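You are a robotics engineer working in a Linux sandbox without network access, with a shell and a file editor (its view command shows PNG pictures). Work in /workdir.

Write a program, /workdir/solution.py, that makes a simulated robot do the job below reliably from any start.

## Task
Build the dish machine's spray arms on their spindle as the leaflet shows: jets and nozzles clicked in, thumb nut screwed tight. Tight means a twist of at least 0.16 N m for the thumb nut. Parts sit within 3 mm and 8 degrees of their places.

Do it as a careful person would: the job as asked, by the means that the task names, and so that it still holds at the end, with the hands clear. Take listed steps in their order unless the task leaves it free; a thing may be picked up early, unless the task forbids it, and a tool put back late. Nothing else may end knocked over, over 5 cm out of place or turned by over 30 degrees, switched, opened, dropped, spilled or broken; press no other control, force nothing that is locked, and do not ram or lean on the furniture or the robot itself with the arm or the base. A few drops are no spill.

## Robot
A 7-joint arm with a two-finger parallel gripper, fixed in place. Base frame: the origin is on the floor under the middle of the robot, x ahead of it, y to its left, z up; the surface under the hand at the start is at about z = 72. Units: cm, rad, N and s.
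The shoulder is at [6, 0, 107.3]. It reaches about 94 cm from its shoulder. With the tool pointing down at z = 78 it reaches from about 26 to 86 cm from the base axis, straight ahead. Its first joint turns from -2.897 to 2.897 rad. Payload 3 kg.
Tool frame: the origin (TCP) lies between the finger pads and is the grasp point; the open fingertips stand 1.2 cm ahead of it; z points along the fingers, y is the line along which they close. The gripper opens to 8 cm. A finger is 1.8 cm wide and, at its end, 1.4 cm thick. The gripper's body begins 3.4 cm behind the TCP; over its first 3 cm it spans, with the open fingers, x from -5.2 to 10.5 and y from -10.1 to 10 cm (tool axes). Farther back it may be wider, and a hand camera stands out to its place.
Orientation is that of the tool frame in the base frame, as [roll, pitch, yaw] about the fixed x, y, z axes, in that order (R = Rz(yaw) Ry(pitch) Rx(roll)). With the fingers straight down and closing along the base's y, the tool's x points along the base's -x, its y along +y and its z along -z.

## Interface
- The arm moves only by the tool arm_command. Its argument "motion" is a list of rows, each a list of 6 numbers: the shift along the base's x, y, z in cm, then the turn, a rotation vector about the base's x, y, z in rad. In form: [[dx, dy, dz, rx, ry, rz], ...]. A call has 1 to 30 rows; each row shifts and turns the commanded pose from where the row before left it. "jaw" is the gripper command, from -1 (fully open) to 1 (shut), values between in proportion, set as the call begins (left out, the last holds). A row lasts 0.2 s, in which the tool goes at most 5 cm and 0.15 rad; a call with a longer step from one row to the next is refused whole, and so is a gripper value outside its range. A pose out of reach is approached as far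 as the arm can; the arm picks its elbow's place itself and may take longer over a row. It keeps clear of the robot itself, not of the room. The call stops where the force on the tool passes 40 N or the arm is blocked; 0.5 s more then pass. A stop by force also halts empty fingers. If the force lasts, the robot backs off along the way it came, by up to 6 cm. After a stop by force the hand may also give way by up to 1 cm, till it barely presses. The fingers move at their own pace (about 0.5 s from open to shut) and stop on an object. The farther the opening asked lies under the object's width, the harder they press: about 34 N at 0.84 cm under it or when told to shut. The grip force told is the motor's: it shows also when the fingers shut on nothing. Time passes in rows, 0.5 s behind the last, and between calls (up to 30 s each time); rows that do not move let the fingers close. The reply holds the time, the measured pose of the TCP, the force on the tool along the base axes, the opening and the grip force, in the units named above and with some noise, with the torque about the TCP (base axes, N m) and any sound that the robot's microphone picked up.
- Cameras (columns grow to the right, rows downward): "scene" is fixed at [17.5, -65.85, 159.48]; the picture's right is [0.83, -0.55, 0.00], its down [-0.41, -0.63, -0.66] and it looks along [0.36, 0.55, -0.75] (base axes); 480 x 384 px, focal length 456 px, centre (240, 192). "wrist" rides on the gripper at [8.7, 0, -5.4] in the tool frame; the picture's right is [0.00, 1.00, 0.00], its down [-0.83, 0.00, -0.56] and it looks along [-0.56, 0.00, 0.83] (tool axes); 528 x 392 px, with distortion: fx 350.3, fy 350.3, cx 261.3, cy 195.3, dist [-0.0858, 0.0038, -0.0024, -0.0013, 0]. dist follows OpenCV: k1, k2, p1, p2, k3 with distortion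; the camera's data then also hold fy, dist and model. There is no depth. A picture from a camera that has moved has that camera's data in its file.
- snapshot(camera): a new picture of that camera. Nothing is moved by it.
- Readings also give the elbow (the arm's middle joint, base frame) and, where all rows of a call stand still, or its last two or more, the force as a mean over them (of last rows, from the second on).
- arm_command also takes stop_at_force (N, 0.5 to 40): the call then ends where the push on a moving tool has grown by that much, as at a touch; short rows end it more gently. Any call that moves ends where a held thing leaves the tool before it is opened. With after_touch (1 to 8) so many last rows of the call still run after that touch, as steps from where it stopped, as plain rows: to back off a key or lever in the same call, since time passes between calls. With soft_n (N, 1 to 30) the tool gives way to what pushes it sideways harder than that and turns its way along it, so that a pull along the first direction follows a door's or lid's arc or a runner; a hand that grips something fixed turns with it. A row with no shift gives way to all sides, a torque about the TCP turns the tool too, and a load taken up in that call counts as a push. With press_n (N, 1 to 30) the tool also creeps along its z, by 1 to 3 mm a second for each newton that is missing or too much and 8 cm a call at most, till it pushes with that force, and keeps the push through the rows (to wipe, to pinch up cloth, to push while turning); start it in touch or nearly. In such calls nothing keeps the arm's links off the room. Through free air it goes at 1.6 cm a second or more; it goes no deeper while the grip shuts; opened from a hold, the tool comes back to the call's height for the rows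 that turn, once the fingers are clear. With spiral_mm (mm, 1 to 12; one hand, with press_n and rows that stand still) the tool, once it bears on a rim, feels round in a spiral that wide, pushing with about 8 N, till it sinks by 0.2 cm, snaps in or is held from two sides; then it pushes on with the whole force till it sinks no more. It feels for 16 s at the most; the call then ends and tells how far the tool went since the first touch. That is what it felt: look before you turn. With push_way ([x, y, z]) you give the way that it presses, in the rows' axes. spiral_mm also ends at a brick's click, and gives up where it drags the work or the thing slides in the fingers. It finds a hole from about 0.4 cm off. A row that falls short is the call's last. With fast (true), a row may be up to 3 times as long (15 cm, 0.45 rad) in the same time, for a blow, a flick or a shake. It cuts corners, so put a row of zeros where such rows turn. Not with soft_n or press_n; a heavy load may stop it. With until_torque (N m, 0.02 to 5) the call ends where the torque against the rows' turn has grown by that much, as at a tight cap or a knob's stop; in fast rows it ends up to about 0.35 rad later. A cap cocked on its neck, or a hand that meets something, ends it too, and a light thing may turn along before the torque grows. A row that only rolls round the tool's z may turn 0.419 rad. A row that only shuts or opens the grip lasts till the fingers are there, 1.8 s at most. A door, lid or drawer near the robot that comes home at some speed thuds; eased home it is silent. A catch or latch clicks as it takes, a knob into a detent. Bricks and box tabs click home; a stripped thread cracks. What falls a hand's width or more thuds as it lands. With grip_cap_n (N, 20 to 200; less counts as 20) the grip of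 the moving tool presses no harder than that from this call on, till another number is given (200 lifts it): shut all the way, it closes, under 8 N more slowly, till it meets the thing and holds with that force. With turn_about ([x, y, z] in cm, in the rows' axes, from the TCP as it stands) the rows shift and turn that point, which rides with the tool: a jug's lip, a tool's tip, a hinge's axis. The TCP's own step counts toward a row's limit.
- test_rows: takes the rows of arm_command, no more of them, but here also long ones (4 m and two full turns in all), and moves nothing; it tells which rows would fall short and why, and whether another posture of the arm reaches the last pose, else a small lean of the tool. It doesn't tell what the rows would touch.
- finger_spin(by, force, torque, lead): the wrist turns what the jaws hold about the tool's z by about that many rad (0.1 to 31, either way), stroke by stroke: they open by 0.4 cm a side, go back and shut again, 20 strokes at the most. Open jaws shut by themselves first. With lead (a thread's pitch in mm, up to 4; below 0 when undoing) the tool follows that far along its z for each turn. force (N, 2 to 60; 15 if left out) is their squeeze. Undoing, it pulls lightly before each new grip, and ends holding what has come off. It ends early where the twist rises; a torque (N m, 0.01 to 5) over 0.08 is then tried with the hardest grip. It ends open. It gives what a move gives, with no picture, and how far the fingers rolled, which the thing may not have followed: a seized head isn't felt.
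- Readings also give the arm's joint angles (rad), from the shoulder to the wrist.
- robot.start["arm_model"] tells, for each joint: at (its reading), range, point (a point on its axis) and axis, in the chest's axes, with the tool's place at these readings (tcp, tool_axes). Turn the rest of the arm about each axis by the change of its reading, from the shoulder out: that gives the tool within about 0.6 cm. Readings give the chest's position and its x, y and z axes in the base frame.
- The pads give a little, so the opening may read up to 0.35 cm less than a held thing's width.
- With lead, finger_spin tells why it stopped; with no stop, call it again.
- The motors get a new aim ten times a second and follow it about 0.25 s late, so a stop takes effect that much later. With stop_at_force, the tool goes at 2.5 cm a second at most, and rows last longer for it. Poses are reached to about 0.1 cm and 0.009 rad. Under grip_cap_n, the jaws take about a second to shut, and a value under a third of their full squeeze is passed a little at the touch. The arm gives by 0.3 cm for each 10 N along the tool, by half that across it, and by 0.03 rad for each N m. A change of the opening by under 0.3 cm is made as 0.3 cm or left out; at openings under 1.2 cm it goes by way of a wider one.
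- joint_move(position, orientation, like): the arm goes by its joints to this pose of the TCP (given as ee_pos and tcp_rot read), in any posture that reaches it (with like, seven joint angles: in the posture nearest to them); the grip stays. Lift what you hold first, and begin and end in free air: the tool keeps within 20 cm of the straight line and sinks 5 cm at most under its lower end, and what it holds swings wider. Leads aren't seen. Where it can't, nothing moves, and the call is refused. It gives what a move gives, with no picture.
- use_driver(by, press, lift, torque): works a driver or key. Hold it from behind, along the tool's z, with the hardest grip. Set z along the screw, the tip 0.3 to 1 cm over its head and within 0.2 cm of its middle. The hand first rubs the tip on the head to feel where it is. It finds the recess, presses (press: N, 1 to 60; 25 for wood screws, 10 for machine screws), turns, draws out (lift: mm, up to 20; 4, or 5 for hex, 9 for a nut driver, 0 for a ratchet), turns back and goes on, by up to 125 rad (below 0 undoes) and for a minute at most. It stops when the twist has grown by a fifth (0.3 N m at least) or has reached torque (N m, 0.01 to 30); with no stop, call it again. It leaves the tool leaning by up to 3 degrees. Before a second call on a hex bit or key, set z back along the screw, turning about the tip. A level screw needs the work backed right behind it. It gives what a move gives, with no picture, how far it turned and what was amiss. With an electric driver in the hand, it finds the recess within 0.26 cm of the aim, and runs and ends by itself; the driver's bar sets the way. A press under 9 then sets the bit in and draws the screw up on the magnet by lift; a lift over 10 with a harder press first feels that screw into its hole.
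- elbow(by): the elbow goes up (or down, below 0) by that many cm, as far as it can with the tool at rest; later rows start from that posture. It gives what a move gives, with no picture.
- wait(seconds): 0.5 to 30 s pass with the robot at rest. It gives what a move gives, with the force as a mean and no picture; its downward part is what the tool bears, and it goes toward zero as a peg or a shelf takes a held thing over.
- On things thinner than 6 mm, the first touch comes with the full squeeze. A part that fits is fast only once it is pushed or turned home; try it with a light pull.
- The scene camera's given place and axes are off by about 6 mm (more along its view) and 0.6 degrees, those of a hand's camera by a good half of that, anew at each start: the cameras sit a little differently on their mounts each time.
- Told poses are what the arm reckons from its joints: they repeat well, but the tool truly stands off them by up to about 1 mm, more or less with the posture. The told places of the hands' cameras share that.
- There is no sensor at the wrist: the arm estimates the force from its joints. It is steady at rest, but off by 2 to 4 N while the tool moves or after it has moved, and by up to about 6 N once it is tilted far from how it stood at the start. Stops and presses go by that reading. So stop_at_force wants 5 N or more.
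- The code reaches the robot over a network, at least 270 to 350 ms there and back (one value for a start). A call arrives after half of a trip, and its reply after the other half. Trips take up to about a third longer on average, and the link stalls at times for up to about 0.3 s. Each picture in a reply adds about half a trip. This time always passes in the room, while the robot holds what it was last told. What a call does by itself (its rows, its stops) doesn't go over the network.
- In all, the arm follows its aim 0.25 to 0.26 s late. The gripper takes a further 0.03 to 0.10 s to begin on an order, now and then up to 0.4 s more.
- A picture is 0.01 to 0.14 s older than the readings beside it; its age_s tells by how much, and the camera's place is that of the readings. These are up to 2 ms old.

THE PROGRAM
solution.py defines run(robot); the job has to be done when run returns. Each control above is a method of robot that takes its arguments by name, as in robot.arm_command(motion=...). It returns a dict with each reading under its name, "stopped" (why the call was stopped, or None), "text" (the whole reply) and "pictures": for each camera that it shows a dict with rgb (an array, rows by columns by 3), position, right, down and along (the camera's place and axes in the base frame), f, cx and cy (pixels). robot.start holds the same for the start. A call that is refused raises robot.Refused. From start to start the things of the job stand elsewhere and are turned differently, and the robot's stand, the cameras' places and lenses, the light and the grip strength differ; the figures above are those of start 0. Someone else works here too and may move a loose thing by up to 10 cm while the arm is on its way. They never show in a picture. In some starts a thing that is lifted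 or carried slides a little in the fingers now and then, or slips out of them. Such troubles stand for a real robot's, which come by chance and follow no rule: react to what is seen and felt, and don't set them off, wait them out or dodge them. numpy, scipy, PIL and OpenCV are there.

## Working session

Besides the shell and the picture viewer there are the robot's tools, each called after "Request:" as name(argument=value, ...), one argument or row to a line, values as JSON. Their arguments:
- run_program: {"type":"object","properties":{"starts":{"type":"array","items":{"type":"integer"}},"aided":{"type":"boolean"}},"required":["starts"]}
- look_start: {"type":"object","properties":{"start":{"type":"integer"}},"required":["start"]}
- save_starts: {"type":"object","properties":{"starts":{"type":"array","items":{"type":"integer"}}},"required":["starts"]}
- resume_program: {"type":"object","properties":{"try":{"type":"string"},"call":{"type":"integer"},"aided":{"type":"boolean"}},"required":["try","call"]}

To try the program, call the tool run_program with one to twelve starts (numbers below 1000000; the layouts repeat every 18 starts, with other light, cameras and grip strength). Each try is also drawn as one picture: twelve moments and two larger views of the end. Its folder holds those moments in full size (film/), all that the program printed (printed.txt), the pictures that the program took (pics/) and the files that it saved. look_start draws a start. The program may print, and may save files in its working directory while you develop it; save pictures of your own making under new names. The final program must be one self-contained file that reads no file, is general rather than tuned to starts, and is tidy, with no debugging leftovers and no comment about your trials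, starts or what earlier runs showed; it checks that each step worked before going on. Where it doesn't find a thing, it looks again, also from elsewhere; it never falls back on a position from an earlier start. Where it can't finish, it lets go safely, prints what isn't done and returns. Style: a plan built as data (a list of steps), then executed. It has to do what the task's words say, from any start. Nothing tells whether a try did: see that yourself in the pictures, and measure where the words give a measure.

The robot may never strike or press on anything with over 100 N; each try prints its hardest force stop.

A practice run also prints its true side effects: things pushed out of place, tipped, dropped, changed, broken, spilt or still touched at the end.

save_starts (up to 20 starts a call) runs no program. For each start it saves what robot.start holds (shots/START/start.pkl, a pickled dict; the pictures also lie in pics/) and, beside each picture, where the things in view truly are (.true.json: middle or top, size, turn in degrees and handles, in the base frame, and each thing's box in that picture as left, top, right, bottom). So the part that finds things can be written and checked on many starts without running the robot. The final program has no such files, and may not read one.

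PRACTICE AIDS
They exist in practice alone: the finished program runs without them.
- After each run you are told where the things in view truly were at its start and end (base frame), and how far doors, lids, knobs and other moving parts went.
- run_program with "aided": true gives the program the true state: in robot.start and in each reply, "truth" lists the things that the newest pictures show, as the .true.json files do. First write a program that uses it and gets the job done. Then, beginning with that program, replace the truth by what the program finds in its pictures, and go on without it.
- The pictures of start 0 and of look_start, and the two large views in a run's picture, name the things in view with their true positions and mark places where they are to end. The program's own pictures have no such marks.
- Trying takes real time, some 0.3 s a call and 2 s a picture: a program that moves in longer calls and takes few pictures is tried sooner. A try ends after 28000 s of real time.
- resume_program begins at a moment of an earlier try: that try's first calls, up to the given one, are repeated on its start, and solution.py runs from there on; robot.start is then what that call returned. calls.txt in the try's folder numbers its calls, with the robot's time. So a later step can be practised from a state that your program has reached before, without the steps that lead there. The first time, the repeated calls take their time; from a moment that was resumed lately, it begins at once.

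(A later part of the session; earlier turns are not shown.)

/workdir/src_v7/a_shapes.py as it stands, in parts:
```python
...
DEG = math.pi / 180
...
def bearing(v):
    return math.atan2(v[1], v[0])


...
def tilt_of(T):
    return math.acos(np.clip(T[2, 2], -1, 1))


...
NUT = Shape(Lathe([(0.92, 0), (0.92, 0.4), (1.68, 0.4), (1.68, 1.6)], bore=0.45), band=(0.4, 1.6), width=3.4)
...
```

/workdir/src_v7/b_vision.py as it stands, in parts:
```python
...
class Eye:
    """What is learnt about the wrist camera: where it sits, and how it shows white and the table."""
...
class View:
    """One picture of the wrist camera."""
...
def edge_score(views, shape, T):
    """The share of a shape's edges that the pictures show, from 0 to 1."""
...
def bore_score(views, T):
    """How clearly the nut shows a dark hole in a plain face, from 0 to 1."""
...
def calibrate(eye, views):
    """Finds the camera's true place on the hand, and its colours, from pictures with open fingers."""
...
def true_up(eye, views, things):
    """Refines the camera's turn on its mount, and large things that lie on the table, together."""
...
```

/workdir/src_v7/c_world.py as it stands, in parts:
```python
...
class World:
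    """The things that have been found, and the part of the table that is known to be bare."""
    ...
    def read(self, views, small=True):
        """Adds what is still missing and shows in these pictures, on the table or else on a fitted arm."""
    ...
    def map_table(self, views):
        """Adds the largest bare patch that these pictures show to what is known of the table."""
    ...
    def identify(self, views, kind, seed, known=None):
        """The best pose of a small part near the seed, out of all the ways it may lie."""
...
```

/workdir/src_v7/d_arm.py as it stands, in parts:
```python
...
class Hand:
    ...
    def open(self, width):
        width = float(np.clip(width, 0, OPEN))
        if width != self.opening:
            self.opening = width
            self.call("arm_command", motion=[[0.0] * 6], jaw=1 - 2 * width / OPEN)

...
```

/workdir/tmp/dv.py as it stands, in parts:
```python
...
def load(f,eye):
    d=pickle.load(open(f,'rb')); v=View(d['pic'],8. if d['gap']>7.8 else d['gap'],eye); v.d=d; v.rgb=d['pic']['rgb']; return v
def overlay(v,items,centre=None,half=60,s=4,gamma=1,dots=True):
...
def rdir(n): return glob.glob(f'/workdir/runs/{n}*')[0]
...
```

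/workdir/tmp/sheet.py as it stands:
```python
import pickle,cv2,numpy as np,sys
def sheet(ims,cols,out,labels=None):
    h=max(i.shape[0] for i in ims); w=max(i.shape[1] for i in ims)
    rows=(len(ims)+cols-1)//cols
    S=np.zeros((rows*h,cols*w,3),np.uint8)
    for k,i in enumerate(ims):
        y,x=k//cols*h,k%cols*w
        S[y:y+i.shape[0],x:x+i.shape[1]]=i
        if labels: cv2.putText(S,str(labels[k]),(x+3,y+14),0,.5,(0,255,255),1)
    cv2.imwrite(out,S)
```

Request:
run_program(
  starts=[412,413,414,415,416,417,418,419,420,421,422,423],
  aided=false,
)

```text
start 412: the program ran to its end; ended at 1762 s after 773 calls; force stops 0; side effects: none; picture: runs/048_start412/film.png
truly, at the start (base frame, cm): arm bearing middle [69.6, -9.7, 72.8], turned -160.0 degrees; wash arm middle [82.2, 13.0, 73.2], turned 78.0 degrees; arm spacer middle [65.9, -4.9, 73.1], turned 101.0 degrees; rinse arm middle [81.2, -45.2, 73.0], turned -117.0 degrees; thrust washer middle [68.6, -49.1, 74.8], turned -89.0 degrees; red jet middle [61.9, -11.0, 73.0], turned -22.0 degrees; blue jet middle [84.8, -14.2, 73.0], turned -123.0 degrees; blue jet middle [73.5, 25.3, 73.0], turned -167.0 degrees; red jet middle [77.9, -8.6, 73.0], turned -96.0 degrees; rinse nozzle middle [55.8, -34.9, 72.7], turned -74.0 degrees; rinse nozzle middle [85.5, -21.3, 72.7], turned 54.0 degrees; rinse nozzle middle [81.6, -25.0, 72.7], turned 134.0 degrees; rinse nozzle middle [73.6, -20.0, 73.3], turned 34.0 degrees; thumb nut middle [75.3, -30.6, 72.8], turned -3.0 degrees; jet rack middle [67.5, 10.0, 73.2], turned -90.0 degrees
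truly, at the end (base frame, cm): wash arm middle [71.6, -16.0, 77.7], turned 89.0 degrees; arm spacer middle [71.6, -16.0, 80.0], turned 142.0 degrees; rinse arm middle [71.5, -16.0, 82.1], turned -2.0 degrees; thrust washer middle [71.5, -16.0, 83.3], turned 2.0 degrees; red jet middle [71.7, -3.5, 78.6], turned -19.0 degrees; blue jet middle [71.6, -9.5, 78.6], turned 110.0 degrees; blue jet middle [71.5, -22.5, 78.6], turned 179.0 degrees; red jet middle [71.4, -28.5, 78.6], turned -118.0 degrees; rinse nozzle middle [66.0, -15.8, 83.0], turned -97.0 degrees; rinse nozzle middle [60.5, -15.6, 82.9], turned 176.0 degrees; rinse nozzle middle [82.4, -16.4, 82.9], turned -91.0 degrees; rinse nozzle middle [76.9, -16.2, 82.9], turned -71.0 degrees; thumb nut middle [71.5, -16.0, 84.4], turned 8.0 degrees; jet rack middle [67.5, 10.0, 73.2], turned -90.0 degrees; spray arm leaflet middle [102.3, -17.3, 85.3], turned -90.0 degrees
Hitch: the arm did not get through: stopped in row 1: the held thing left the tool; the commanded pose is now the measured one
Hitch: the arm did not get through: stopped in row 6: the held thing left the tool; the commanded pose is now the measured one
Hitch: the arm did not get through: stopped in row 14: the held thing left the tool; the commanded pose is now the measured one
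Hitch: the nozzle did not click in
Hitch: the arm did not get through: stopped in row 7: the held thing left the tool; the commanded pose is now the measured one
The spray arms are built.

start 413: the program ran to its end; ended at 1523 s after 632 calls; force stops 0; side effects: none; picture: runs/048_start413/film.png
truly, at the start (base frame, cm): arm bearing middle [30.6, 61.7, 74.4], turned 13.0 degrees; wash arm middle [41.2, 74.1, 73.2], turned -53.0 degrees; arm spacer middle [61.8, 51.7, 73.1], turned 14.0 degrees; rinse arm middle [77.7, 36.1, 73.0], turned 124.0 degrees; thrust washer middle [71.6, 27.8, 74.8], turned -45.0 degrees; red jet middle [10.7, 65.2, 73.0], turned -70.0 degrees; blue jet middle [38.4, 48.3, 73.0], turned -89.0 degrees; blue jet middle [47.6, 38.6, 73.0], turned 109.0 degrees; red jet middle [24.0, 43.8, 73.0], turned -85.0 degrees; rinse nozzle middle [77.8, 20.8, 72.7], turned -57.0 degrees; rinse nozzle middle [42.0, 50.9, 72.7], turned 113.0 degrees; rinse nozzle middle [54.8, 35.5, 72.7], turned -55.0 degrees; rinse nozzle middle [54.0, 30.4, 72.7], turned 19.0 degrees; thumb nut middle [57.9, 45.7, 72.8], turned 159.0 degrees
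truly, at the end (base frame, cm): wash arm middle [51.3, 49.9, 77.7], turned -45.0 degrees; arm spacer middle [51.3, 49.9, 80.0], turned -45.0 degrees; rinse arm middle [51.3, 49.8, 82.1], turned -132.0 degrees; thrust washer middle [51.3, 49.9, 83.3], turned -72.0 degrees; red jet middle [42.4, 58.7, 78.6], turned 136.0 degrees; blue jet middle [55.9, 45.3, 78.6], turned -162.0 degrees; blue jet middle [46.7, 54.5, 78.6], turned -114.0 degrees; red jet middle [60.2, 41.1, 78.6], turned -135.0 degrees; rinse nozzle middle [54.9, 53.9, 82.9], turned -37.0 degrees; rinse nozzle middle [47.6, 45.8, 82.9], turned -107.0 degrees; rinse nozzle middle [43.8, 41.7, 82.9], turned -146.0 degrees; rinse nozzle middle [58.7, 58.0, 82.9], turned 99.0 degrees; thumb nut middle [51.3, 49.8, 84.4], turned 172.0 degrees; jet rack middle [30.8, 65.2, 73.2], turned -42.0 degrees; nozzle rack middle [66.8, 28.6, 73.3], turned -45.0 degrees; spray arm leaflet middle [75.5, 66.9, 85.3], turned -41.0 degrees
Hitch: the nozzle is not where it was
Hitch: the arm did not get through: stopped in row 5: the held thing left the tool; the commanded pose is now the measured one
Hitch: the arm did not get through: stopped in row 7: the held thing left the tool; the commanded pose is now the measured one
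The spray arms are built.

start 414: the program ran to its end; ended at 1442 s after 614 calls; force stops 0; side effects: none; picture: runs/048_start414/film.png
truly, at the start (base frame, cm): arm bearing middle [52.3, 11.9, 72.5], turned 104.0 degrees; wash arm middle [76.1, 16.5, 73.2], turned -74.0 degrees; arm spacer middle [71.1, -13.4, 73.4], turned 20.0 degrees; rinse arm middle [79.2, -28.4, 73.0], turned -82.0 degrees; thrust washer middle [65.8, -40.5, 74.8], turned -92.0 degrees; red jet middle [59.2, -0.4, 73.0], turned 99.0 degrees; blue jet middle [69.6, -17.7, 73.0], turned -134.0 degrees; blue jet middle [51.2, -6.9, 73.0], turned 3.0 degrees; red jet middle [37.7, 20.1, 73.0], turned 179.0 degrees; rinse nozzle middle [82.7, -10.7, 72.7], turned -169.0 degrees; rinse nozzle middle [51.7, -25.4, 72.7], turned 150.0 degrees; rinse nozzle middle [55.8, -46.4, 72.7], turned 25.0 degrees; rinse nozzle middle [69.4, -48.0, 72.7], turned 120.0 degrees; thumb nut middle [86.5, -31.5, 72.8], turned -93.0 degrees
truly, at the end (base frame, cm): wash arm middle [66.4, -6.0, 77.7], turned -89.0 degrees; arm spacer middle [66.5, -6.0, 80.0], turned -71.0 degrees; rinse arm middle [66.4, -6.0, 82.1], turned 3.0 degrees; thrust washer middle [66.5, -6.0, 83.3], turned -106.0 degrees; red jet middle [66.3, 6.5, 78.6], turned -78.0 degrees; blue jet middle [66.4, 0.5, 78.6], turned -179.0 degrees; blue jet middle [66.5, -12.5, 78.6], turned 157.0 degrees; red jet middle [66.6, -18.5, 78.6], turned -167.0 degrees; rinse nozzle middle [77.4, -5.5, 82.9], turned 73.0 degrees; rinse nozzle middle [61.0, -6.3, 82.9], turned 89.0 degrees; rinse nozzle middle [71.9, -5.8, 82.9], turned 92.0 degrees; rinse nozzle middle [55.5, -6.6, 82.9], turned -99.0 degrees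; thumb nut middle [66.5, -6.0, 84.4], turned -80.0 degrees; jet rack middle [60.8, 21.8, 73.2], turned -97.0 degrees; spray arm leaflet middle [96.4, -2.0, 85.3], turned -88.0 degrees; nozzle rack middle [63.1, -36.4, 73.3], turned -92.0 degrees
The spray arms are built.

start 415: the program ran to its end; ended at 1831 s after 779 calls; force stops 0; side effects: none; picture: runs/048_start415/film.png
truly, at the start (base frame, cm): arm bearing middle [44.2, -31.8, 74.4], turned -48.0 degrees; wash arm middle [64.1, -45.9, 73.2], turned 59.0 degrees; arm spacer middle [34.9, -40.8, 73.1], turned 50.0 degrees; rinse arm middle [29.8, -79.0, 73.0], turned -108.0 degrees; thrust washer middle [17.3, -63.5, 74.8], turned -127.0 degrees; red jet middle [61.9, -30.4, 73.0], turned 113.0 degrees; blue jet middle [28.7, -41.4, 73.0], turned 79.0 degrees; blue jet middle [38.8, -43.2, 73.0], turned 39.0 degrees; red jet middle [43.3, -50.0, 73.0], turned 47.0 degrees; rinse nozzle middle [41.3, -57.7, 73.3], turned 116.0 degrees; rinse nozzle middle [44.7, -61.6, 72.7], turned -147.0 degrees; rinse nozzle middle [7.0, -77.5, 72.7], turned 15.0 degrees; rinse nozzle middle [31.8, -61.4, 72.7], turned 10.0 degrees; thumb nut middle [34.6, -51.2, 72.9], turned 12.0 degrees; nozzle rack middle [17.4, -58.6, 73.3], turned -127.0 degrees
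truly, at the end (base frame, cm): wash arm middle [39.2, -54.8, 77.7], turned 46.0 degrees; rinse arm middle [39.2, -54.8, 82.1], turned 136.0 degrees; thrust washer middle [39.2, -54.8, 83.3], turned -144.0 degrees; red jet middle [30.5, -63.8, 78.6], turned 151.0 degrees; blue jet middle [34.7, -59.5, 78.6], turned 36.0 degrees; blue jet middle [43.7, -50.1, 78.6], turned 96.0 degrees; red jet middle [47.9, -45.8, 78.6], turned 161.0 degrees; rinse nozzle middle [43.2, -58.6, 82.9], turned 45.0 degrees; rinse nozzle middle [47.2, -62.4, 82.9], turned 4.0 degrees; thumb nut middle [55.9, -9.0, 73.6], turned 61.0 degrees; jet rack middle [47.1, -26.6, 73.2], turned -122.0 degrees
Hitch: the arm did not get through: stopped in row 10: the held thing left the tool; the commanded pose is now the measured one
Hitch: the fingers did not close on the blue jet as they should
Hitch: the arm did not get through: stopped in row 30: the held thing left the tool; the commanded pose is now the measured one
Hitch: the nut is not where it was
Hitch: the nut is not where it was
Hitch: the nut is not where it was
Hitch: the nut is not where it was
Hitch: the nut is not where it was
Hitch: the nut is not where it was
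Hitch: the nut is not where it was
Hitch: the nut is not where it was
Not done: thumb nut screwed tight; arms still crossed

start 416: the program ran to its end; ended at 1343 s after 602 calls; force stops 1, the hardest at 53 N; side effects: none; picture: runs/048_start416/film.png
truly, at the start (base frame, cm): arm bearing middle [52.6, 28.2, 72.5], turned -112.0 degrees; wash arm middle [73.4, 14.0, 73.2], turned -89.0 degrees; arm spacer middle [81.5, -1.1, 73.1], turned -102.0 degrees; rinse arm middle [73.4, -36.4, 73.0], turned -92.0 degrees; thrust washer middle [64.7, -43.4, 74.8], turned -67.0 degrees; red jet middle [53.8, -4.2, 73.0], turned -108.0 degrees; blue jet middle [81.1, 19.5, 73.0], turned 87.0 degrees; blue jet middle [63.8, -0.9, 73.0], turned 46.0 degrees; red jet middle [62.5, -22.0, 73.0], turned 46.0 degrees; rinse nozzle middle [57.7, -23.9, 72.7], turned 162.0 degrees; rinse nozzle middle [80.1, -37.3, 72.7], turned -16.0 degrees; rinse nozzle middle [68.4, -17.5, 72.7], turned 12.0 degrees; rinse nozzle middle [74.6, -17.4, 72.7], turned 166.0 degrees; thumb nut middle [74.7, -12.6, 72.8], turned 170.0 degrees; nozzle rack middle [60.6, -40.8, 73.3], turned -67.0 degrees
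truly, at the end (base frame, cm): wash arm middle [66.6, -11.0, 77.7], turned -145.0 degrees; rinse arm middle [66.5, -11.0, 82.1], turned -53.0 degrees; thrust washer middle [64.7, -43.4, 74.8], turned -67.0 degrees; red jet middle [56.4, -18.2, 78.6], turned -84.0 degrees; blue jet middle [61.3, -14.8, 78.6], turned 123.0 degrees; blue jet middle [71.9, -7.2, 78.6], turned 138.0 degrees; red jet middle [76.7, -3.8, 78.6], turned 91.0 degrees; rinse nozzle middle [59.9, -2.3, 82.9], turned 123.0 degrees; rinse nozzle middle [83.0, -48.0, 72.8], turned -156.0 degrees; rinse nozzle middle [63.2, -6.7, 82.9], turned -159.0 degrees; rinse nozzle middle [73.1, -19.8, 82.9], turned -97.0 degrees; nozzle rack middle [60.6, -40.8, 73.3], turned -67.0 degrees; spray arm leaflet middle [95.5, -3.9, 85.3], turned -93.0 degrees
Hitch: the arm did not get through: stopped in row 23: the held thing left the tool; the commanded pose is now the measured one
Hitch: there is no way to grip the nozzle
Hitch: there is no way to grip the nozzle
Hitch: there is no way to grip the nozzle
Hitch: there is no way to grip the nozzle
Hitch: there is no way to grip the nozzle
Hitch: there is no way to grip the nozzle
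Hitch: there is no way to grip the nozzle
Hitch: there is no way to grip the nozzle
Not done: fourth nozzle in the rinse arm; washer on the spindle; arms crossed; thumb nut screwed tight; arms still crossed

start 417: the program ran to its end; ended at 1402 s after 592 calls; force stops 0; side effects: none; picture: runs/048_start417/film.png
truly, at the start (base frame, cm): arm bearing middle [58.3, 24.9, 72.5], turned 139.0 degrees; wash arm middle [72.2, 2.8, 73.2], turned 88.0 degrees; arm spacer middle [57.7, -23.8, 73.1], turned 74.0 degrees; rinse arm middle [65.5, -43.4, 73.0], turned -90.0 degrees; thrust washer middle [51.5, -42.6, 74.8], turned -56.0 degrees; red jet middle [46.2, 8.8, 73.0], turned -165.0 degrees; blue jet middle [42.8, -21.7, 73.0], turned 88.0 degrees; blue jet middle [70.9, -20.8, 73.0], turned 168.0 degrees; red jet middle [47.1, -13.1, 73.0], turned -71.0 degrees; rinse nozzle middle [63.7, -10.6, 72.7], turned 61.0 degrees; rinse nozzle middle [73.2, -50.0, 72.7], turned 151.0 degrees; rinse nozzle middle [52.7, -24.4, 72.7], turned 61.0 degrees; rinse nozzle middle [51.2, -57.6, 72.7], turned 144.0 degrees; thumb nut middle [65.6, -21.9, 72.8], turned -12.0 degrees; jet rack middle [57.5, 10.0, 73.2], turned -90.0 degrees
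truly, at the end (base frame, cm): wash arm middle [61.5, -16.0, 77.7], turned -90.0 degrees; arm spacer middle [61.5, -16.0, 80.0], turned 161.0 degrees; rinse arm middle [61.5, -16.0, 82.1], turned -2.0 degrees; thrust washer middle [61.5, -16.0, 83.3], turned 61.0 degrees; red jet middle [61.4, -28.5, 78.6], turned -90.0 degrees; blue jet middle [61.5, -9.5, 78.6], turned -158.0 degrees; blue jet middle [61.4, -22.5, 78.6], turned -2.0 degrees; red jet middle [61.5, -3.5, 78.6], turned 179.0 degrees; rinse nozzle middle [72.4, -16.4, 82.9], turned -9.0 degrees; rinse nozzle middle [56.0, -15.7, 82.9], turned -82.0 degrees; rinse nozzle middle [66.9, -16.2, 82.9], turned -73.0 degrees; rinse nozzle middle [50.5, -15.5, 82.9], turned 153.0 degrees; thumb nut middle [61.5, -16.0, 84.4], turned -140.0 degrees; nozzle rack middle [46.9, -40.8, 73.3], turned -56.0 degrees; jet rack middle [57.5, 10.0, 73.2], turned -90.0 degrees; spray arm leaflet middle [90.9, -28.7, 85.3], turned -90.0 degrees
The spray arms are built.

start 418: the program ran to its end; ended at 1415 s after 600 calls; force stops 0; side effects: none; picture: runs/048_start418/film.png
truly, at the start (base frame, cm): arm bearing middle [56.8, 21.1, 74.4], turned 101.0 degrees; wash arm middle [68.5, 20.0, 73.2], turned -90.0 degrees; arm spacer middle [51.5, -5.0, 73.1], turned 7.0 degrees; rinse arm middle [69.6, -42.7, 73.0], turned -102.0 degrees; thrust washer middle [60.2, -38.3, 74.8], turned -88.0 degrees; red jet middle [76.0, 14.8, 73.0], turned 166.0 degrees; blue jet middle [42.1, 11.6, 73.0], turned -48.0 degrees; blue jet middle [44.4, 24.8, 73.0], turned -64.0 degrees; red jet middle [77.0, -6.1, 73.0], turned 13.0 degrees; rinse nozzle middle [50.5, 3.1, 72.7], turned 129.0 degrees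; rinse nozzle middle [65.3, -5.7, 73.3], turned 131.0 degrees; rinse nozzle middle [48.6, -41.1, 72.7], turned 179.0 degrees; rinse nozzle middle [50.5, -24.8, 72.7], turned 164.0 degrees; thumb nut middle [52.0, -32.1, 74.7], turned 40.0 degrees
truly, at the end (base frame, cm): wash arm middle [61.4, -6.0, 77.7], turned -89.0 degrees; arm spacer middle [61.5, -6.1, 80.0], turned -31.0 degrees; rinse arm middle [61.5, -6.0, 82.1], turned 0.0 degrees; thrust washer middle [61.5, -6.0, 83.3], turned -120.0 degrees; red jet middle [61.6, -18.5, 78.6], turned -148.0 degrees; blue jet middle [61.5, -12.5, 78.6], turned -149.0 degrees; blue jet middle [61.3, 0.5, 78.6], turned 9.0 degrees; red jet middle [61.2, 6.5, 78.6], turned 119.0 degrees; rinse nozzle middle [56.0, -6.1, 82.9], turned 93.0 degrees; rinse nozzle middle [50.4, -6.1, 82.9], turned -127.0 degrees; rinse nozzle middle [72.4, -6.0, 83.0], turned 43.0 degrees; rinse nozzle middle [67.0, -6.0, 82.9], turned 96.0 degrees; thumb nut middle [61.5, -6.0, 84.4], turned 72.0 degrees; nozzle rack middle [57.3, -34.3, 73.3], turned -88.0 degrees; jet rack middle [58.5, 18.1, 73.2], turned -90.0 degrees; spray arm leaflet middle [91.8, -4.7, 85.3], turned -91.0 degrees
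The spray arms are built.

start 419: the program ran to its end; ended at 1490 s after 636 calls; force stops 0; side effects: none; picture: runs/048_start419/film.png
truly, at the start (base frame, cm): arm bearing middle [50.4, -0.5, 72.5], turned -12.0 degrees; wash arm middle [77.2, 9.6, 73.2], turned 81.0 degrees; arm spacer middle [51.0, 5.0, 73.1], turned 178.0 degrees; rinse arm middle [72.0, -43.1, 73.0], turned -93.0 degrees; thrust washer middle [64.2, -48.6, 74.8], turned -94.0 degrees; red jet middle [45.6, 20.0, 73.0], turned -139.0 degrees; blue jet middle [71.6, -8.4, 73.3], turned 141.0 degrees; blue jet middle [76.8, -19.9, 73.0], turned -133.0 degrees; red jet middle [56.9, 25.9, 73.0], turned -21.0 degrees; rinse nozzle middle [77.2, -27.0, 72.7], turned 19.0 degrees; rinse nozzle middle [52.5, -33.1, 72.7], turned 134.0 degrees; rinse nozzle middle [69.7, -24.2, 72.7], turned -157.0 degrees; thumb nut middle [65.5, -35.0, 74.7], turned 33.0 degrees
truly, at the end (base frame, cm): wash arm middle [66.6, -16.0, 77.7], turned 90.0 degrees; arm spacer middle [66.6, -16.0, 80.0], turned -132.0 degrees; rinse arm middle [66.5, -16.0, 82.1], turned -1.0 degrees; thrust washer middle [66.6, -16.0, 83.3], turned -15.0 degrees; red jet middle [66.5, -28.5, 78.6], turned -89.0 degrees; blue jet middle [66.6, -22.5, 78.6], turned -26.0 degrees; blue jet middle [66.6, -9.5, 78.6], turned -152.0 degrees; red jet middle [66.6, -3.5, 78.6], turned 2.0 degrees; rinse nozzle middle [77.5, -16.3, 82.9], turned -83.0 degrees; rinse nozzle middle [61.0, -15.9, 82.8], turned -92.0 degrees; rinse nozzle middle [72.0, -16.1, 82.9], turned 88.0 degrees; rinse nozzle middle [55.5, -15.7, 82.9], turned -117.0 degrees; thumb nut middle [66.5, -16.0, 84.4], turned 56.0 degrees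; jet rack middle [62.1, 6.7, 73.2], turned -77.0 degrees; spray arm leaflet middle [94.0, -18.6, 85.3], turned -88.0 degrees; nozzle rack middle [61.7, -44.5, 73.3], turned -94.0 degrees
Hitch: the arm did not get through: stopped in row 6: the held thing left the tool; the commanded pose is now the measured one
Hitch: the nozzle is not where it was
Hitch: the arm did not get through: stopped in row 9: the held thing left the tool; the commanded pose is now the measured one
Hitch: the arm did not get through: stopped in row 5: the held thing left the tool; the commanded pose is now the measured one
The spray arms are built.

start 420: the program ran to its end; ended at 1427 s after 590 calls; force stops 0; side effects: none; picture: runs/048_start420/film.png
truly, at the start (base frame, cm): arm bearing middle [38.1, 48.4, 72.5], turned 70.0 degrees; wash arm middle [43.6, 69.4, 73.2], turned 135.0 degrees; arm spacer middle [42.0, 53.6, 73.4], turned 44.0 degrees; rinse arm middle [82.3, 39.5, 73.0], turned -44.0 degrees; thrust washer middle [77.3, 27.4, 74.8], turned -58.0 degrees; red jet middle [58.1, 63.4, 73.0], turned 80.0 degrees; blue jet middle [28.1, 49.9, 73.0], turned -51.0 degrees; blue jet middle [65.9, 45.8, 73.0], turned 119.0 degrees; red jet middle [53.9, 56.1, 73.0], turned -73.0 degrees; rinse nozzle middle [61.4, 19.2, 72.7], turned 25.0 degrees; rinse nozzle middle [57.6, 23.2, 72.7], turned 41.0 degrees; rinse nozzle middle [54.6, 26.4, 72.7], turned -159.0 degrees; rinse nozzle middle [71.2, 10.6, 72.7], turned 57.0 degrees; thumb nut middle [63.2, 40.9, 72.8], turned -89.0 degrees; nozzle rack middle [72.8, 29.3, 73.3], turned -58.0 degrees
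truly, at the end (base frame, cm): wash arm middle [54.8, 46.4, 77.7], turned 135.0 degrees; arm spacer middle [54.9, 46.3, 80.0], turned 21.0 degrees; rinse arm middle [54.8, 46.3, 82.1], turned 47.0 degrees; thrust washer middle [54.9, 46.3, 83.3], turned -87.0 degrees; red jet middle [63.7, 37.5, 78.6], turned -163.0 degrees; blue jet middle [50.2, 50.9, 78.6], turned -142.0 degrees; blue jet middle [59.5, 41.8, 78.6], turned -160.0 degrees; red jet middle [46.0, 55.2, 78.6], turned -94.0 degrees; rinse nozzle middle [47.4, 38.2, 82.9], turned -125.0 degrees; rinse nozzle middle [51.1, 42.3, 82.9], turned 140.0 degrees; rinse nozzle middle [62.3, 54.4, 82.9], turned 96.0 degrees; rinse nozzle middle [58.5, 50.3, 82.9], turned 136.0 degrees; thumb nut middle [54.8, 46.3, 84.4], turned -60.0 degrees; jet rack middle [33.6, 61.9, 73.2], turned -45.0 degrees; nozzle rack middle [72.8, 29.3, 73.3], turned -58.0 degrees; spray arm leaflet middle [76.1, 66.0, 85.3], turned -44.0 degrees
The spray arms are built.

start 421: the program ran to its end; ended at 1600 s after 685 calls; force stops 0; side effects: none; picture: runs/048_start421/film.png
truly, at the start (base frame, cm): arm bearing middle [73.6, -39.5, 72.5], turned -56.0 degrees; wash arm middle [65.3, -36.8, 73.2], turned -135.0 degrees; arm spacer middle [39.9, -44.4, 73.1], turned -114.0 degrees; rinse arm middle [29.5, -74.6, 73.0], turned -137.0 degrees; thrust washer middle [20.6, -72.0, 74.8], turned -137.0 degrees; red jet middle [50.2, -53.7, 73.0], turned 90.0 degrees; blue jet middle [37.6, -36.3, 73.0], turned 66.0 degrees; blue jet middle [32.7, -38.7, 73.0], turned -130.0 degrees; red jet middle [56.6, -18.1, 73.0], turned -69.0 degrees; rinse nozzle middle [21.7, -48.9, 72.7], turned 32.0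 degrees; rinse nozzle middle [32.3, -51.7, 72.7], turned 39.0 degrees; rinse nozzle middle [15.7, -54.7, 72.7], turned 142.0 degrees; rinse nozzle middle [8.4, -62.3, 72.7], turned 47.0 degrees; thumb nut middle [35.1, -59.6, 72.8], turned -121.0 degrees; jet rack middle [58.3, -30.1, 73.2], turned -135.0 degrees
truly, at the end (base frame, cm): wash arm middle [42.8, -51.3, 77.7], turned -135.0 degrees; arm spacer middle [42.8, -51.3, 80.0], turned -60.0 degrees; rinse arm middle [42.8, -51.3, 82.1], turned -45.0 degrees; thrust washer middle [42.8, -51.3, 83.3], turned -38.0 degrees; red jet middle [34.0, -60.1, 78.6], turned -165.0 degrees; blue jet middle [47.4, -46.7, 78.6], turned 126.0 degrees; blue jet middle [38.2, -55.9, 78.6], turned 162.0 degrees; red jet middle [51.7, -42.5, 78.6], turned 134.0 degrees; rinse nozzle middle [38.9, -47.4, 82.8], turned -134.0 degrees; rinse nozzle middle [46.6, -55.2, 83.0], turned -167.0 degrees; rinse nozzle middle [50.5, -59.1, 82.9], turned -97.0 degrees; rinse nozzle middle [35.0, -43.5, 82.9], turned 117.0 degrees; thumb nut middle [42.8, -51.3, 84.4], turned -121.0 degrees; jet rack middle [58.3, -30.1, 73.2], turned -135.0 degrees; spray arm leaflet middle [65.5, -67.2, 85.3], turned -136.0 degrees; nozzle rack middle [21.6, -67.2, 73.3], turned -137.0 degrees
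Hitch: the nozzle has fallen out of its socket
Hitch: the nozzle did not click in
The spray arms are built.

start 422: the program ran to its end; ended at 1447 s after 604 calls; force stops 0; side effects: none; picture: runs/048_start422/film.png
truly, at the start (base frame, cm): arm bearing middle [49.8, 19.1, 72.5], turned 116.0 degrees; wash arm middle [62.7, 5.8, 73.2], turned -170.0 degrees; arm spacer middle [71.7, 15.9, 73.1], turned -65.0 degrees; rinse arm middle [44.5, -27.8, 73.0], turned 64.0 degrees; thrust washer middle [65.3, -31.0, 74.8], turned -90.0 degrees; red jet middle [51.4, 36.7, 73.0], turned 42.0 degrees; blue jet middle [64.4, 38.8, 73.0], turned 125.0 degrees; blue jet middle [76.4, 20.6, 73.0], turned 175.0 degrees; red jet middle [54.1, -2.5, 73.0], turned 149.0 degrees; rinse nozzle middle [54.8, -7.7, 72.7], turned -125.0 degrees; rinse nozzle middle [70.7, -14.3, 72.7], turned 0.0 degrees; rinse nozzle middle [78.0, -21.4, 72.7], turned -86.0 degrees; rinse nozzle middle [72.7, -33.6, 72.7], turned 71.0 degrees; thumb nut middle [68.4, -39.9, 72.8], turned -30.0 degrees
truly, at the end (base frame, cm): wash arm middle [66.5, -1.0, 77.7], turned 91.0 degrees; arm spacer middle [66.5, -1.0, 80.0], turned -115.0 degrees; rinse arm middle [66.5, -1.0, 82.1], turned 180.0 degrees; thrust washer middle [66.5, -1.0, 83.3], turned -100.0 degrees; red jet middle [66.8, -13.5, 78.6], turned -156.0 degrees; blue jet middle [66.3, 5.5, 78.6], turned -178.0 degrees; blue jet middle [66.6, -7.5, 78.6], turned -172.0 degrees; red jet middle [66.1, 11.5, 78.6], turned 119.0 degrees; rinse nozzle middle [71.9, -1.0, 82.9], turned 107.0 degrees; rinse nozzle middle [55.4, -1.0, 82.9], turned 11.0 degrees; rinse nozzle middle [77.4, -1.1, 82.9],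 turned 41.0 degrees; rinse nozzle middle [61.0, -1.0, 82.9], turned 90.0 degrees; thumb nut middle [66.5, -1.0, 84.4], turned -9.0 degrees; spray arm leaflet middle [91.4, -9.9, 85.3], turned -87.0 degrees; nozzle rack middle [62.5, -27.0, 73.3], turned -90.0 degrees; jet rack middle [62.5, 25.0, 73.2], turned -90.0 degrees
Hitch: the arm did not get through: stopped in row 4: the held thing left the tool; the commanded pose is now the measured one
Hitch: the arm did not get through: stopped in row 4: the held thing left the tool; the commanded pose is now the measured one
Hitch: the arm did not get through: stopped in row 6: the held thing left the tool; the commanded pose is now the measured one
The spray arms are built.

start 423: the program ran to its end; ended at 2126 s after 895 calls; force stops 1, the hardest at 40 N; side effects: none; picture: runs/048_start423/film.png
truly, at the start (base frame, cm): arm bearing middle [44.3, 64.9, 72.5], turned -53.0 degrees; wash arm middle [44.7, 75.9, 73.2], turned 135.0 degrees; arm spacer middle [36.3, 58.9, 75.0], turned -33.0 degrees; rinse arm middle [75.3, 42.8, 73.0], turned 149.0 degrees; thrust washer middle [71.6, 27.8, 74.8], turned -45.0 degrees; red jet middle [14.0, 67.4, 73.0], turned 145.0 degrees; blue jet middle [46.7, 57.2, 73.0], turned 118.0 degrees; blue jet middle [41.9, 54.2, 73.0], turned -8.0 degrees; red jet middle [23.2, 55.3, 73.0], turned -92.0 degrees; rinse nozzle middle [74.9, 31.6, 72.7], turned -170.0 degrees; rinse nozzle middle [59.8, 21.8, 72.7], turned -156.0 degrees; rinse nozzle middle [81.2, 25.2, 72.7], turned 10.0 degrees; rinse nozzle middle [60.0, 39.6, 72.7], turned 32.0 degrees; thumb nut middle [68.4, 17.7, 73.4], turned -8.0 degrees
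truly, at the end (base frame, cm): wash arm middle [51.3, 49.9, 77.7], turned 136.0 degrees; arm spacer middle [51.3, 49.9, 80.0], turned -95.0 degrees; rinse arm middle [51.2, 49.9, 82.1], turned 45.0 degrees; thrust washer middle [51.2, 49.8, 83.3], turned 5.0 degrees; red jet middle [42.3, 58.6, 78.6], turned 136.0 degrees; blue jet middle [46.6, 54.4, 78.6], turned -135.0 degrees; blue jet middle [56.0, 45.4, 78.6], turned -98.0 degrees; red jet middle [60.3, 41.2, 78.6], turned -133.0 degrees; rinse nozzle middle [47.3, 46.0, 82.9], turned -158.0 degrees; rinse nozzle middle [55.1, 53.8, 82.9], turned -53.0 degrees; rinse nozzle middle [43.4, 42.2, 83.0], turned -87.0 degrees; rinse nozzle middle [59.0, 57.6, 83.0], turned 36.0 degrees; thumb nut middle [51.3, 49.8, 84.4], turned 142.0 degrees; nozzle rack middle [66.8, 28.6, 73.3], turned -45.0 degrees; spray arm leaflet middle [70.6, 72.0, 85.3], turned -47.0 degrees; jet rack middle [31.7, 66.9, 73.2], turned -27.0 degrees
Hitch: the nozzle did not click in
Hitch: the nozzle has fallen out of its socket
Hitch: there is no way to grip the nozzle
Hitch: there is no way to grip the nozzle
Hitch: there is no way to grip the nozzle
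Hitch: there is no way to grip the nozzle
The spray arms are built.
```

```bash
cd /workdir; ls runs/048_start415/pics | tr '\n' ' ' | sed 's/_wrist//g; s/[0-9]*\.json //g; s/\.png//g' | cut -c1-1500; echo; tail -3 runs/048_start415/calls.txt; cat runs/048_start415/pics/$(ls runs/048_start415/pics | tail -2 | head -1)
```

```text
000_scene000_scene 000 002 005 007 010 012 015 018 020 025 028 034 037 046 049 057 059 068 071 077 079 091 094 100 105 107 113 117 127 130 137 143 151 153 155 159 161 166 172 174 177 179 181 189 191 197 199 206 209 214 216 224 227 229 234 236 244 247 249 257 259 264 266 268 278 288 292 294 299 301 303 313 326 329 332 337 342 344 349 351 356 359 361 372 385 388 390 396 398 406 408 414 416 418 428 440 444 446 451 453 460 466 468 473 475 482 485 487 493 495 497 512 524 528 530 535 538 540 558 570 573 575 580 583 585 598 609 613 615 620 623 626 642 653 657 659 665 667 674 676 686 697 700 702 704 707 711 713 715 717 719 723 725 727 729 733 737 743 745 749 752 756 760 762 766 768 770 774 776 780 784 787 790 792 795 801 805 809 812 814 818 822 826 828 832 834 836 

777 1827.3 s arm_command
778 1827.7 s snapshot
779 1830.4 s arm_command
{"position": [45.6, -38.44, 93.44], "right": [-0.9118, -0.4107, -0.0017], "down": [-0.3402, 0.7531, 0.5632], "along": [-0.23, 0.514, -0.8264], "f": 350.3, "cx": 261.3, "cy": 195.3, "fy": 350.3, "dist": [-0.0858, 0.0038, -0.0024, -0.0013, 0], "model": "radial", "age_s": 0.017}
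```

View /workdir/runs/048_start415/film.png

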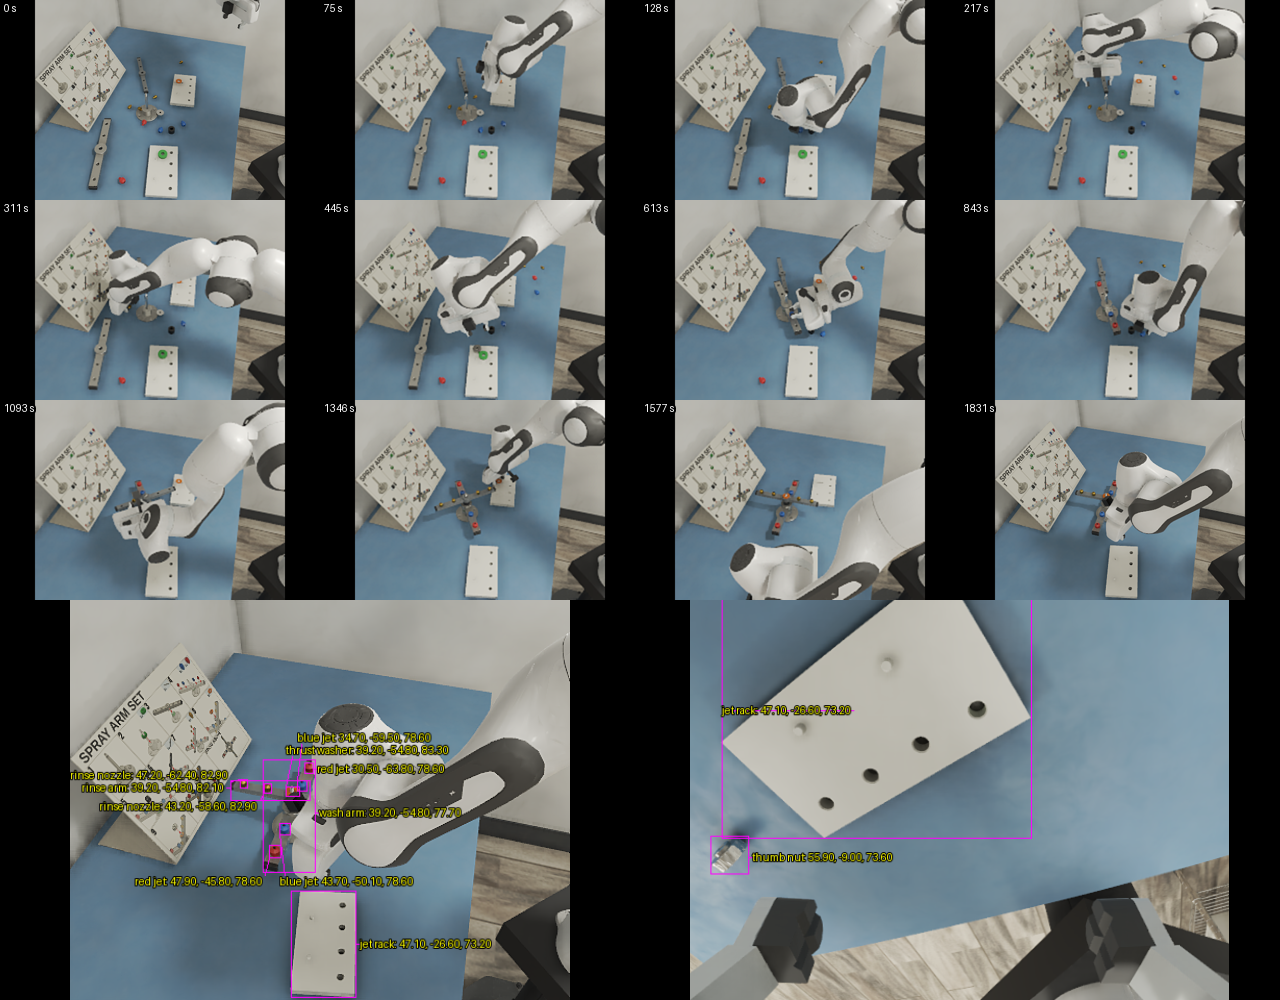

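```bash
cd /workdir && cat > tmp/ps.py <<'E'
import sys,glob,cv2,numpy as np
d=glob.glob('/workdir/runs/'+sys.argv[1]+'*')[0]; a,b=int(sys.argv[2]),int(sys.argv[3]); cols=int(sys.argv[4]) if len(sys.argv)>4 else 6
ims=[]
for f in sorted(glob.glob(d+'/pics/*_wrist.png')):
    n=int(f.split('/')[-1].split('_')[0])
    if a<=n<=b:
        im=cv2.resize(cv2.imread(f),(1800//cols,int(1800/cols*392/528)),interpolation=cv2.INTER_AREA); cv2.putText(im,str(n),(4,16),0,.6,(0,0,255),2); ims.append(im)
ims+=[0*ims[0]]*(-len(ims)%cols)
cv2.imwrite('/workdir/tmp/o.png',np.vstack([np.hstack(ims[k:k+cols]) for k in range(0,len(ims),cols)]))
E
python tmp/ps.py 048_start415 711 792 6
```

```text
(no output)
```

View /workdir/tmp/o.png

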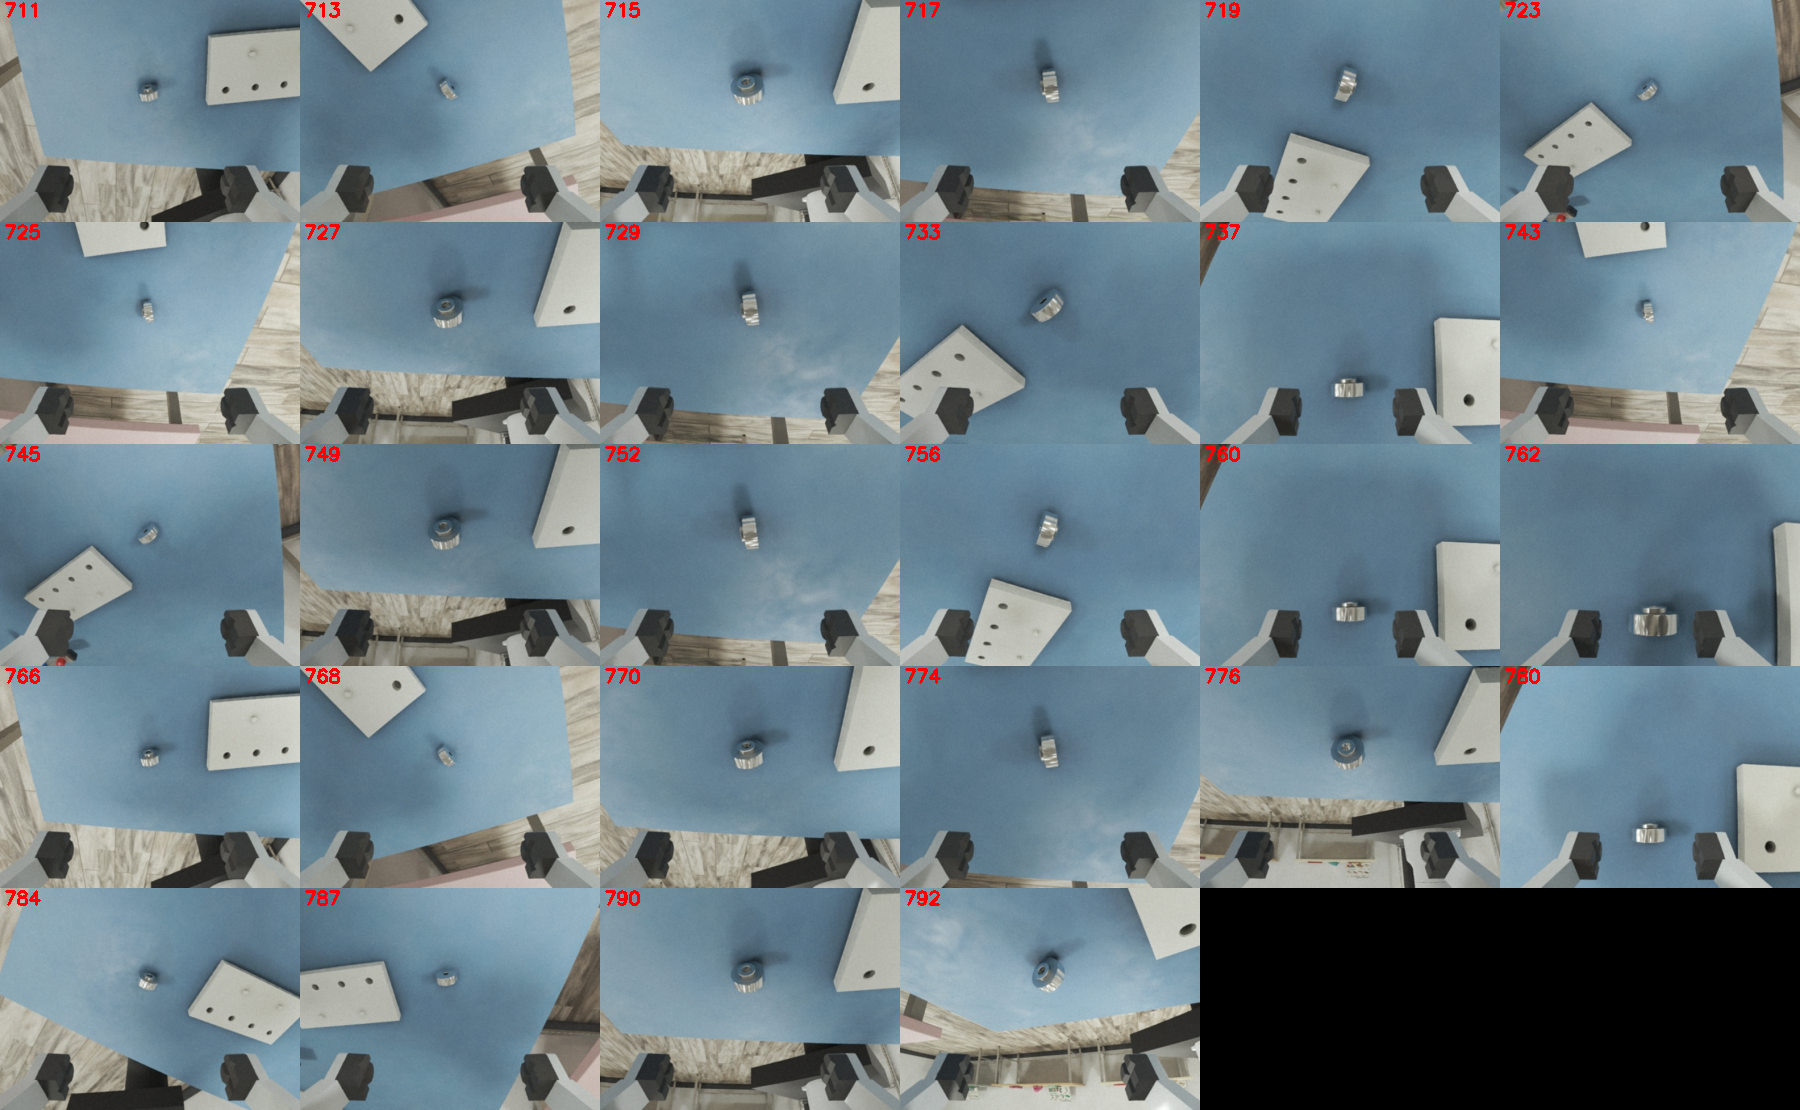

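```bash
cd /workdir && export OMP_NUM_THREADS=1 OPENBLAS_NUM_THREADS=1 && cat > tmp/fp.py <<'E'
"""pictures of final-build runs: P=Pics('048_start415'); P.v(n, gap); P.world"""
exec(open('/workdir/tmp/dv.py').read())
import json
from PIL import Image
class Pics:
    def __init__(s,run,survey=True):
        s.d=rdir(run); s.ns=sorted(int(f.split('/')[-1].split('_')[0]) for f in glob.glob(s.d+'/pics/*_wrist.png')); s.eye=Eye()
        views=[s.v(n) for n in s.ns[1:7]]
        calibrate(s.eye,views)
        for v in views: v.layers.clear()
        w=s.world=World(); w.map_table(views); w.read(views,small=False); true_up(s.eye,views,[t for t in w.things if t.kind!='leaflet'])
        if survey: w.read(views)
    def v(s,n,gap=8.):
        f=f'{s.d}/pics/{n:03d}_wrist'; j=json.load(open(f+'.json')); j['rgb']=np.array(Image.open(f+'.png').convert('RGB')); j['dist']=np.array(j['dist'])
        v=View(j,gap,s.eye); v.rgb=j['rgb']; v.n=n; return v
E
cat > tmp/t4.py <<'E'
exec(open('/workdir/tmp/fp.py').read())
P=Pics('048_start415',False); w=P.world; c=np.array([55.9,-9,73.6]); ims=[]
for g in ([711,713],[715,717,719],[723,725],[727,729,733],[737],[743,745],[749,752,756],[760],[760,762],[766,768],[770,774,776],[780]):
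    V=[P.v(n,8. if n not in(737,760,762,780) else 4.9) for n in g]
    t=w.identify(V,'nut',c)
    print(g,'%.2f'%t.score,'edge %.2f bore %.2f'%(edge_score(V,NUT,t.at),bore_score(V,t.at)),t.middle-c,'tilt %.0f head %.0f'%(tilt_of(t.at)/DEG,bearing(t.at[:3,2])/DEG))
    if len(ims)<14: ims+=[overlay(v,[(NUT,t.at)],half=50,s=2.5) for v in V]
ims=ims[:14]; cv2.imwrite('tmp/o.png',np.vstack([np.hstack(ims[:7]),np.hstack(ims[7:])]))
E
python tmp/t4.py
```

```text
[711, 713] 0.62 edge 0.58 bore 0.77 [-0.082 -0.035  0.   ] tilt 89 head 151
[715, 717, 719] 0.44 edge 0.56 bore 0.09 [-0.012 -0.037 -0.024] tilt 91 head 150
[723, 725] 0.50 edge 0.66 bore 0.00 [-0.07  -0.274 -0.241] tilt 92 head 148
[727, 729, 733] 0.52 edge 0.61 bore 0.25 [-0.029 -0.051 -0.009] tilt 92 head 150
[737] 0.44 edge 0.59 bore 0.00 [-0.026  0.217  0.091] tilt 87 head 151
[743, 745] 0.49 edge 0.65 bore 0.00 [-0.048 -0.235 -0.28 ] tilt 92 head 149
[749, 752, 756] 0.45 edge 0.55 bore 0.18 [-0.049 -0.055 -0.026] tilt 91 head 150
[760] 0.46 edge 0.62 bore 0.00 [-0.046  0.205  0.078] tilt 87 head 151
[760, 762] 0.39 edge 0.52 bore 0.00 [-0.149  0.03   0.236] tilt 86 head 151
[766, 768] 0.61 edge 0.56 bore 0.77 [-0.106 -0.046 -0.021] tilt 88 head 150
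[770, 774, 776] 0.47 edge 0.58 bore 0.14 [-0.031 -0.003 -0.007] tilt 90 head 150
[780] 0.44 edge 0.59 bore 0.00 [-0.059  0.225  0.077] tilt 86 head 151
```

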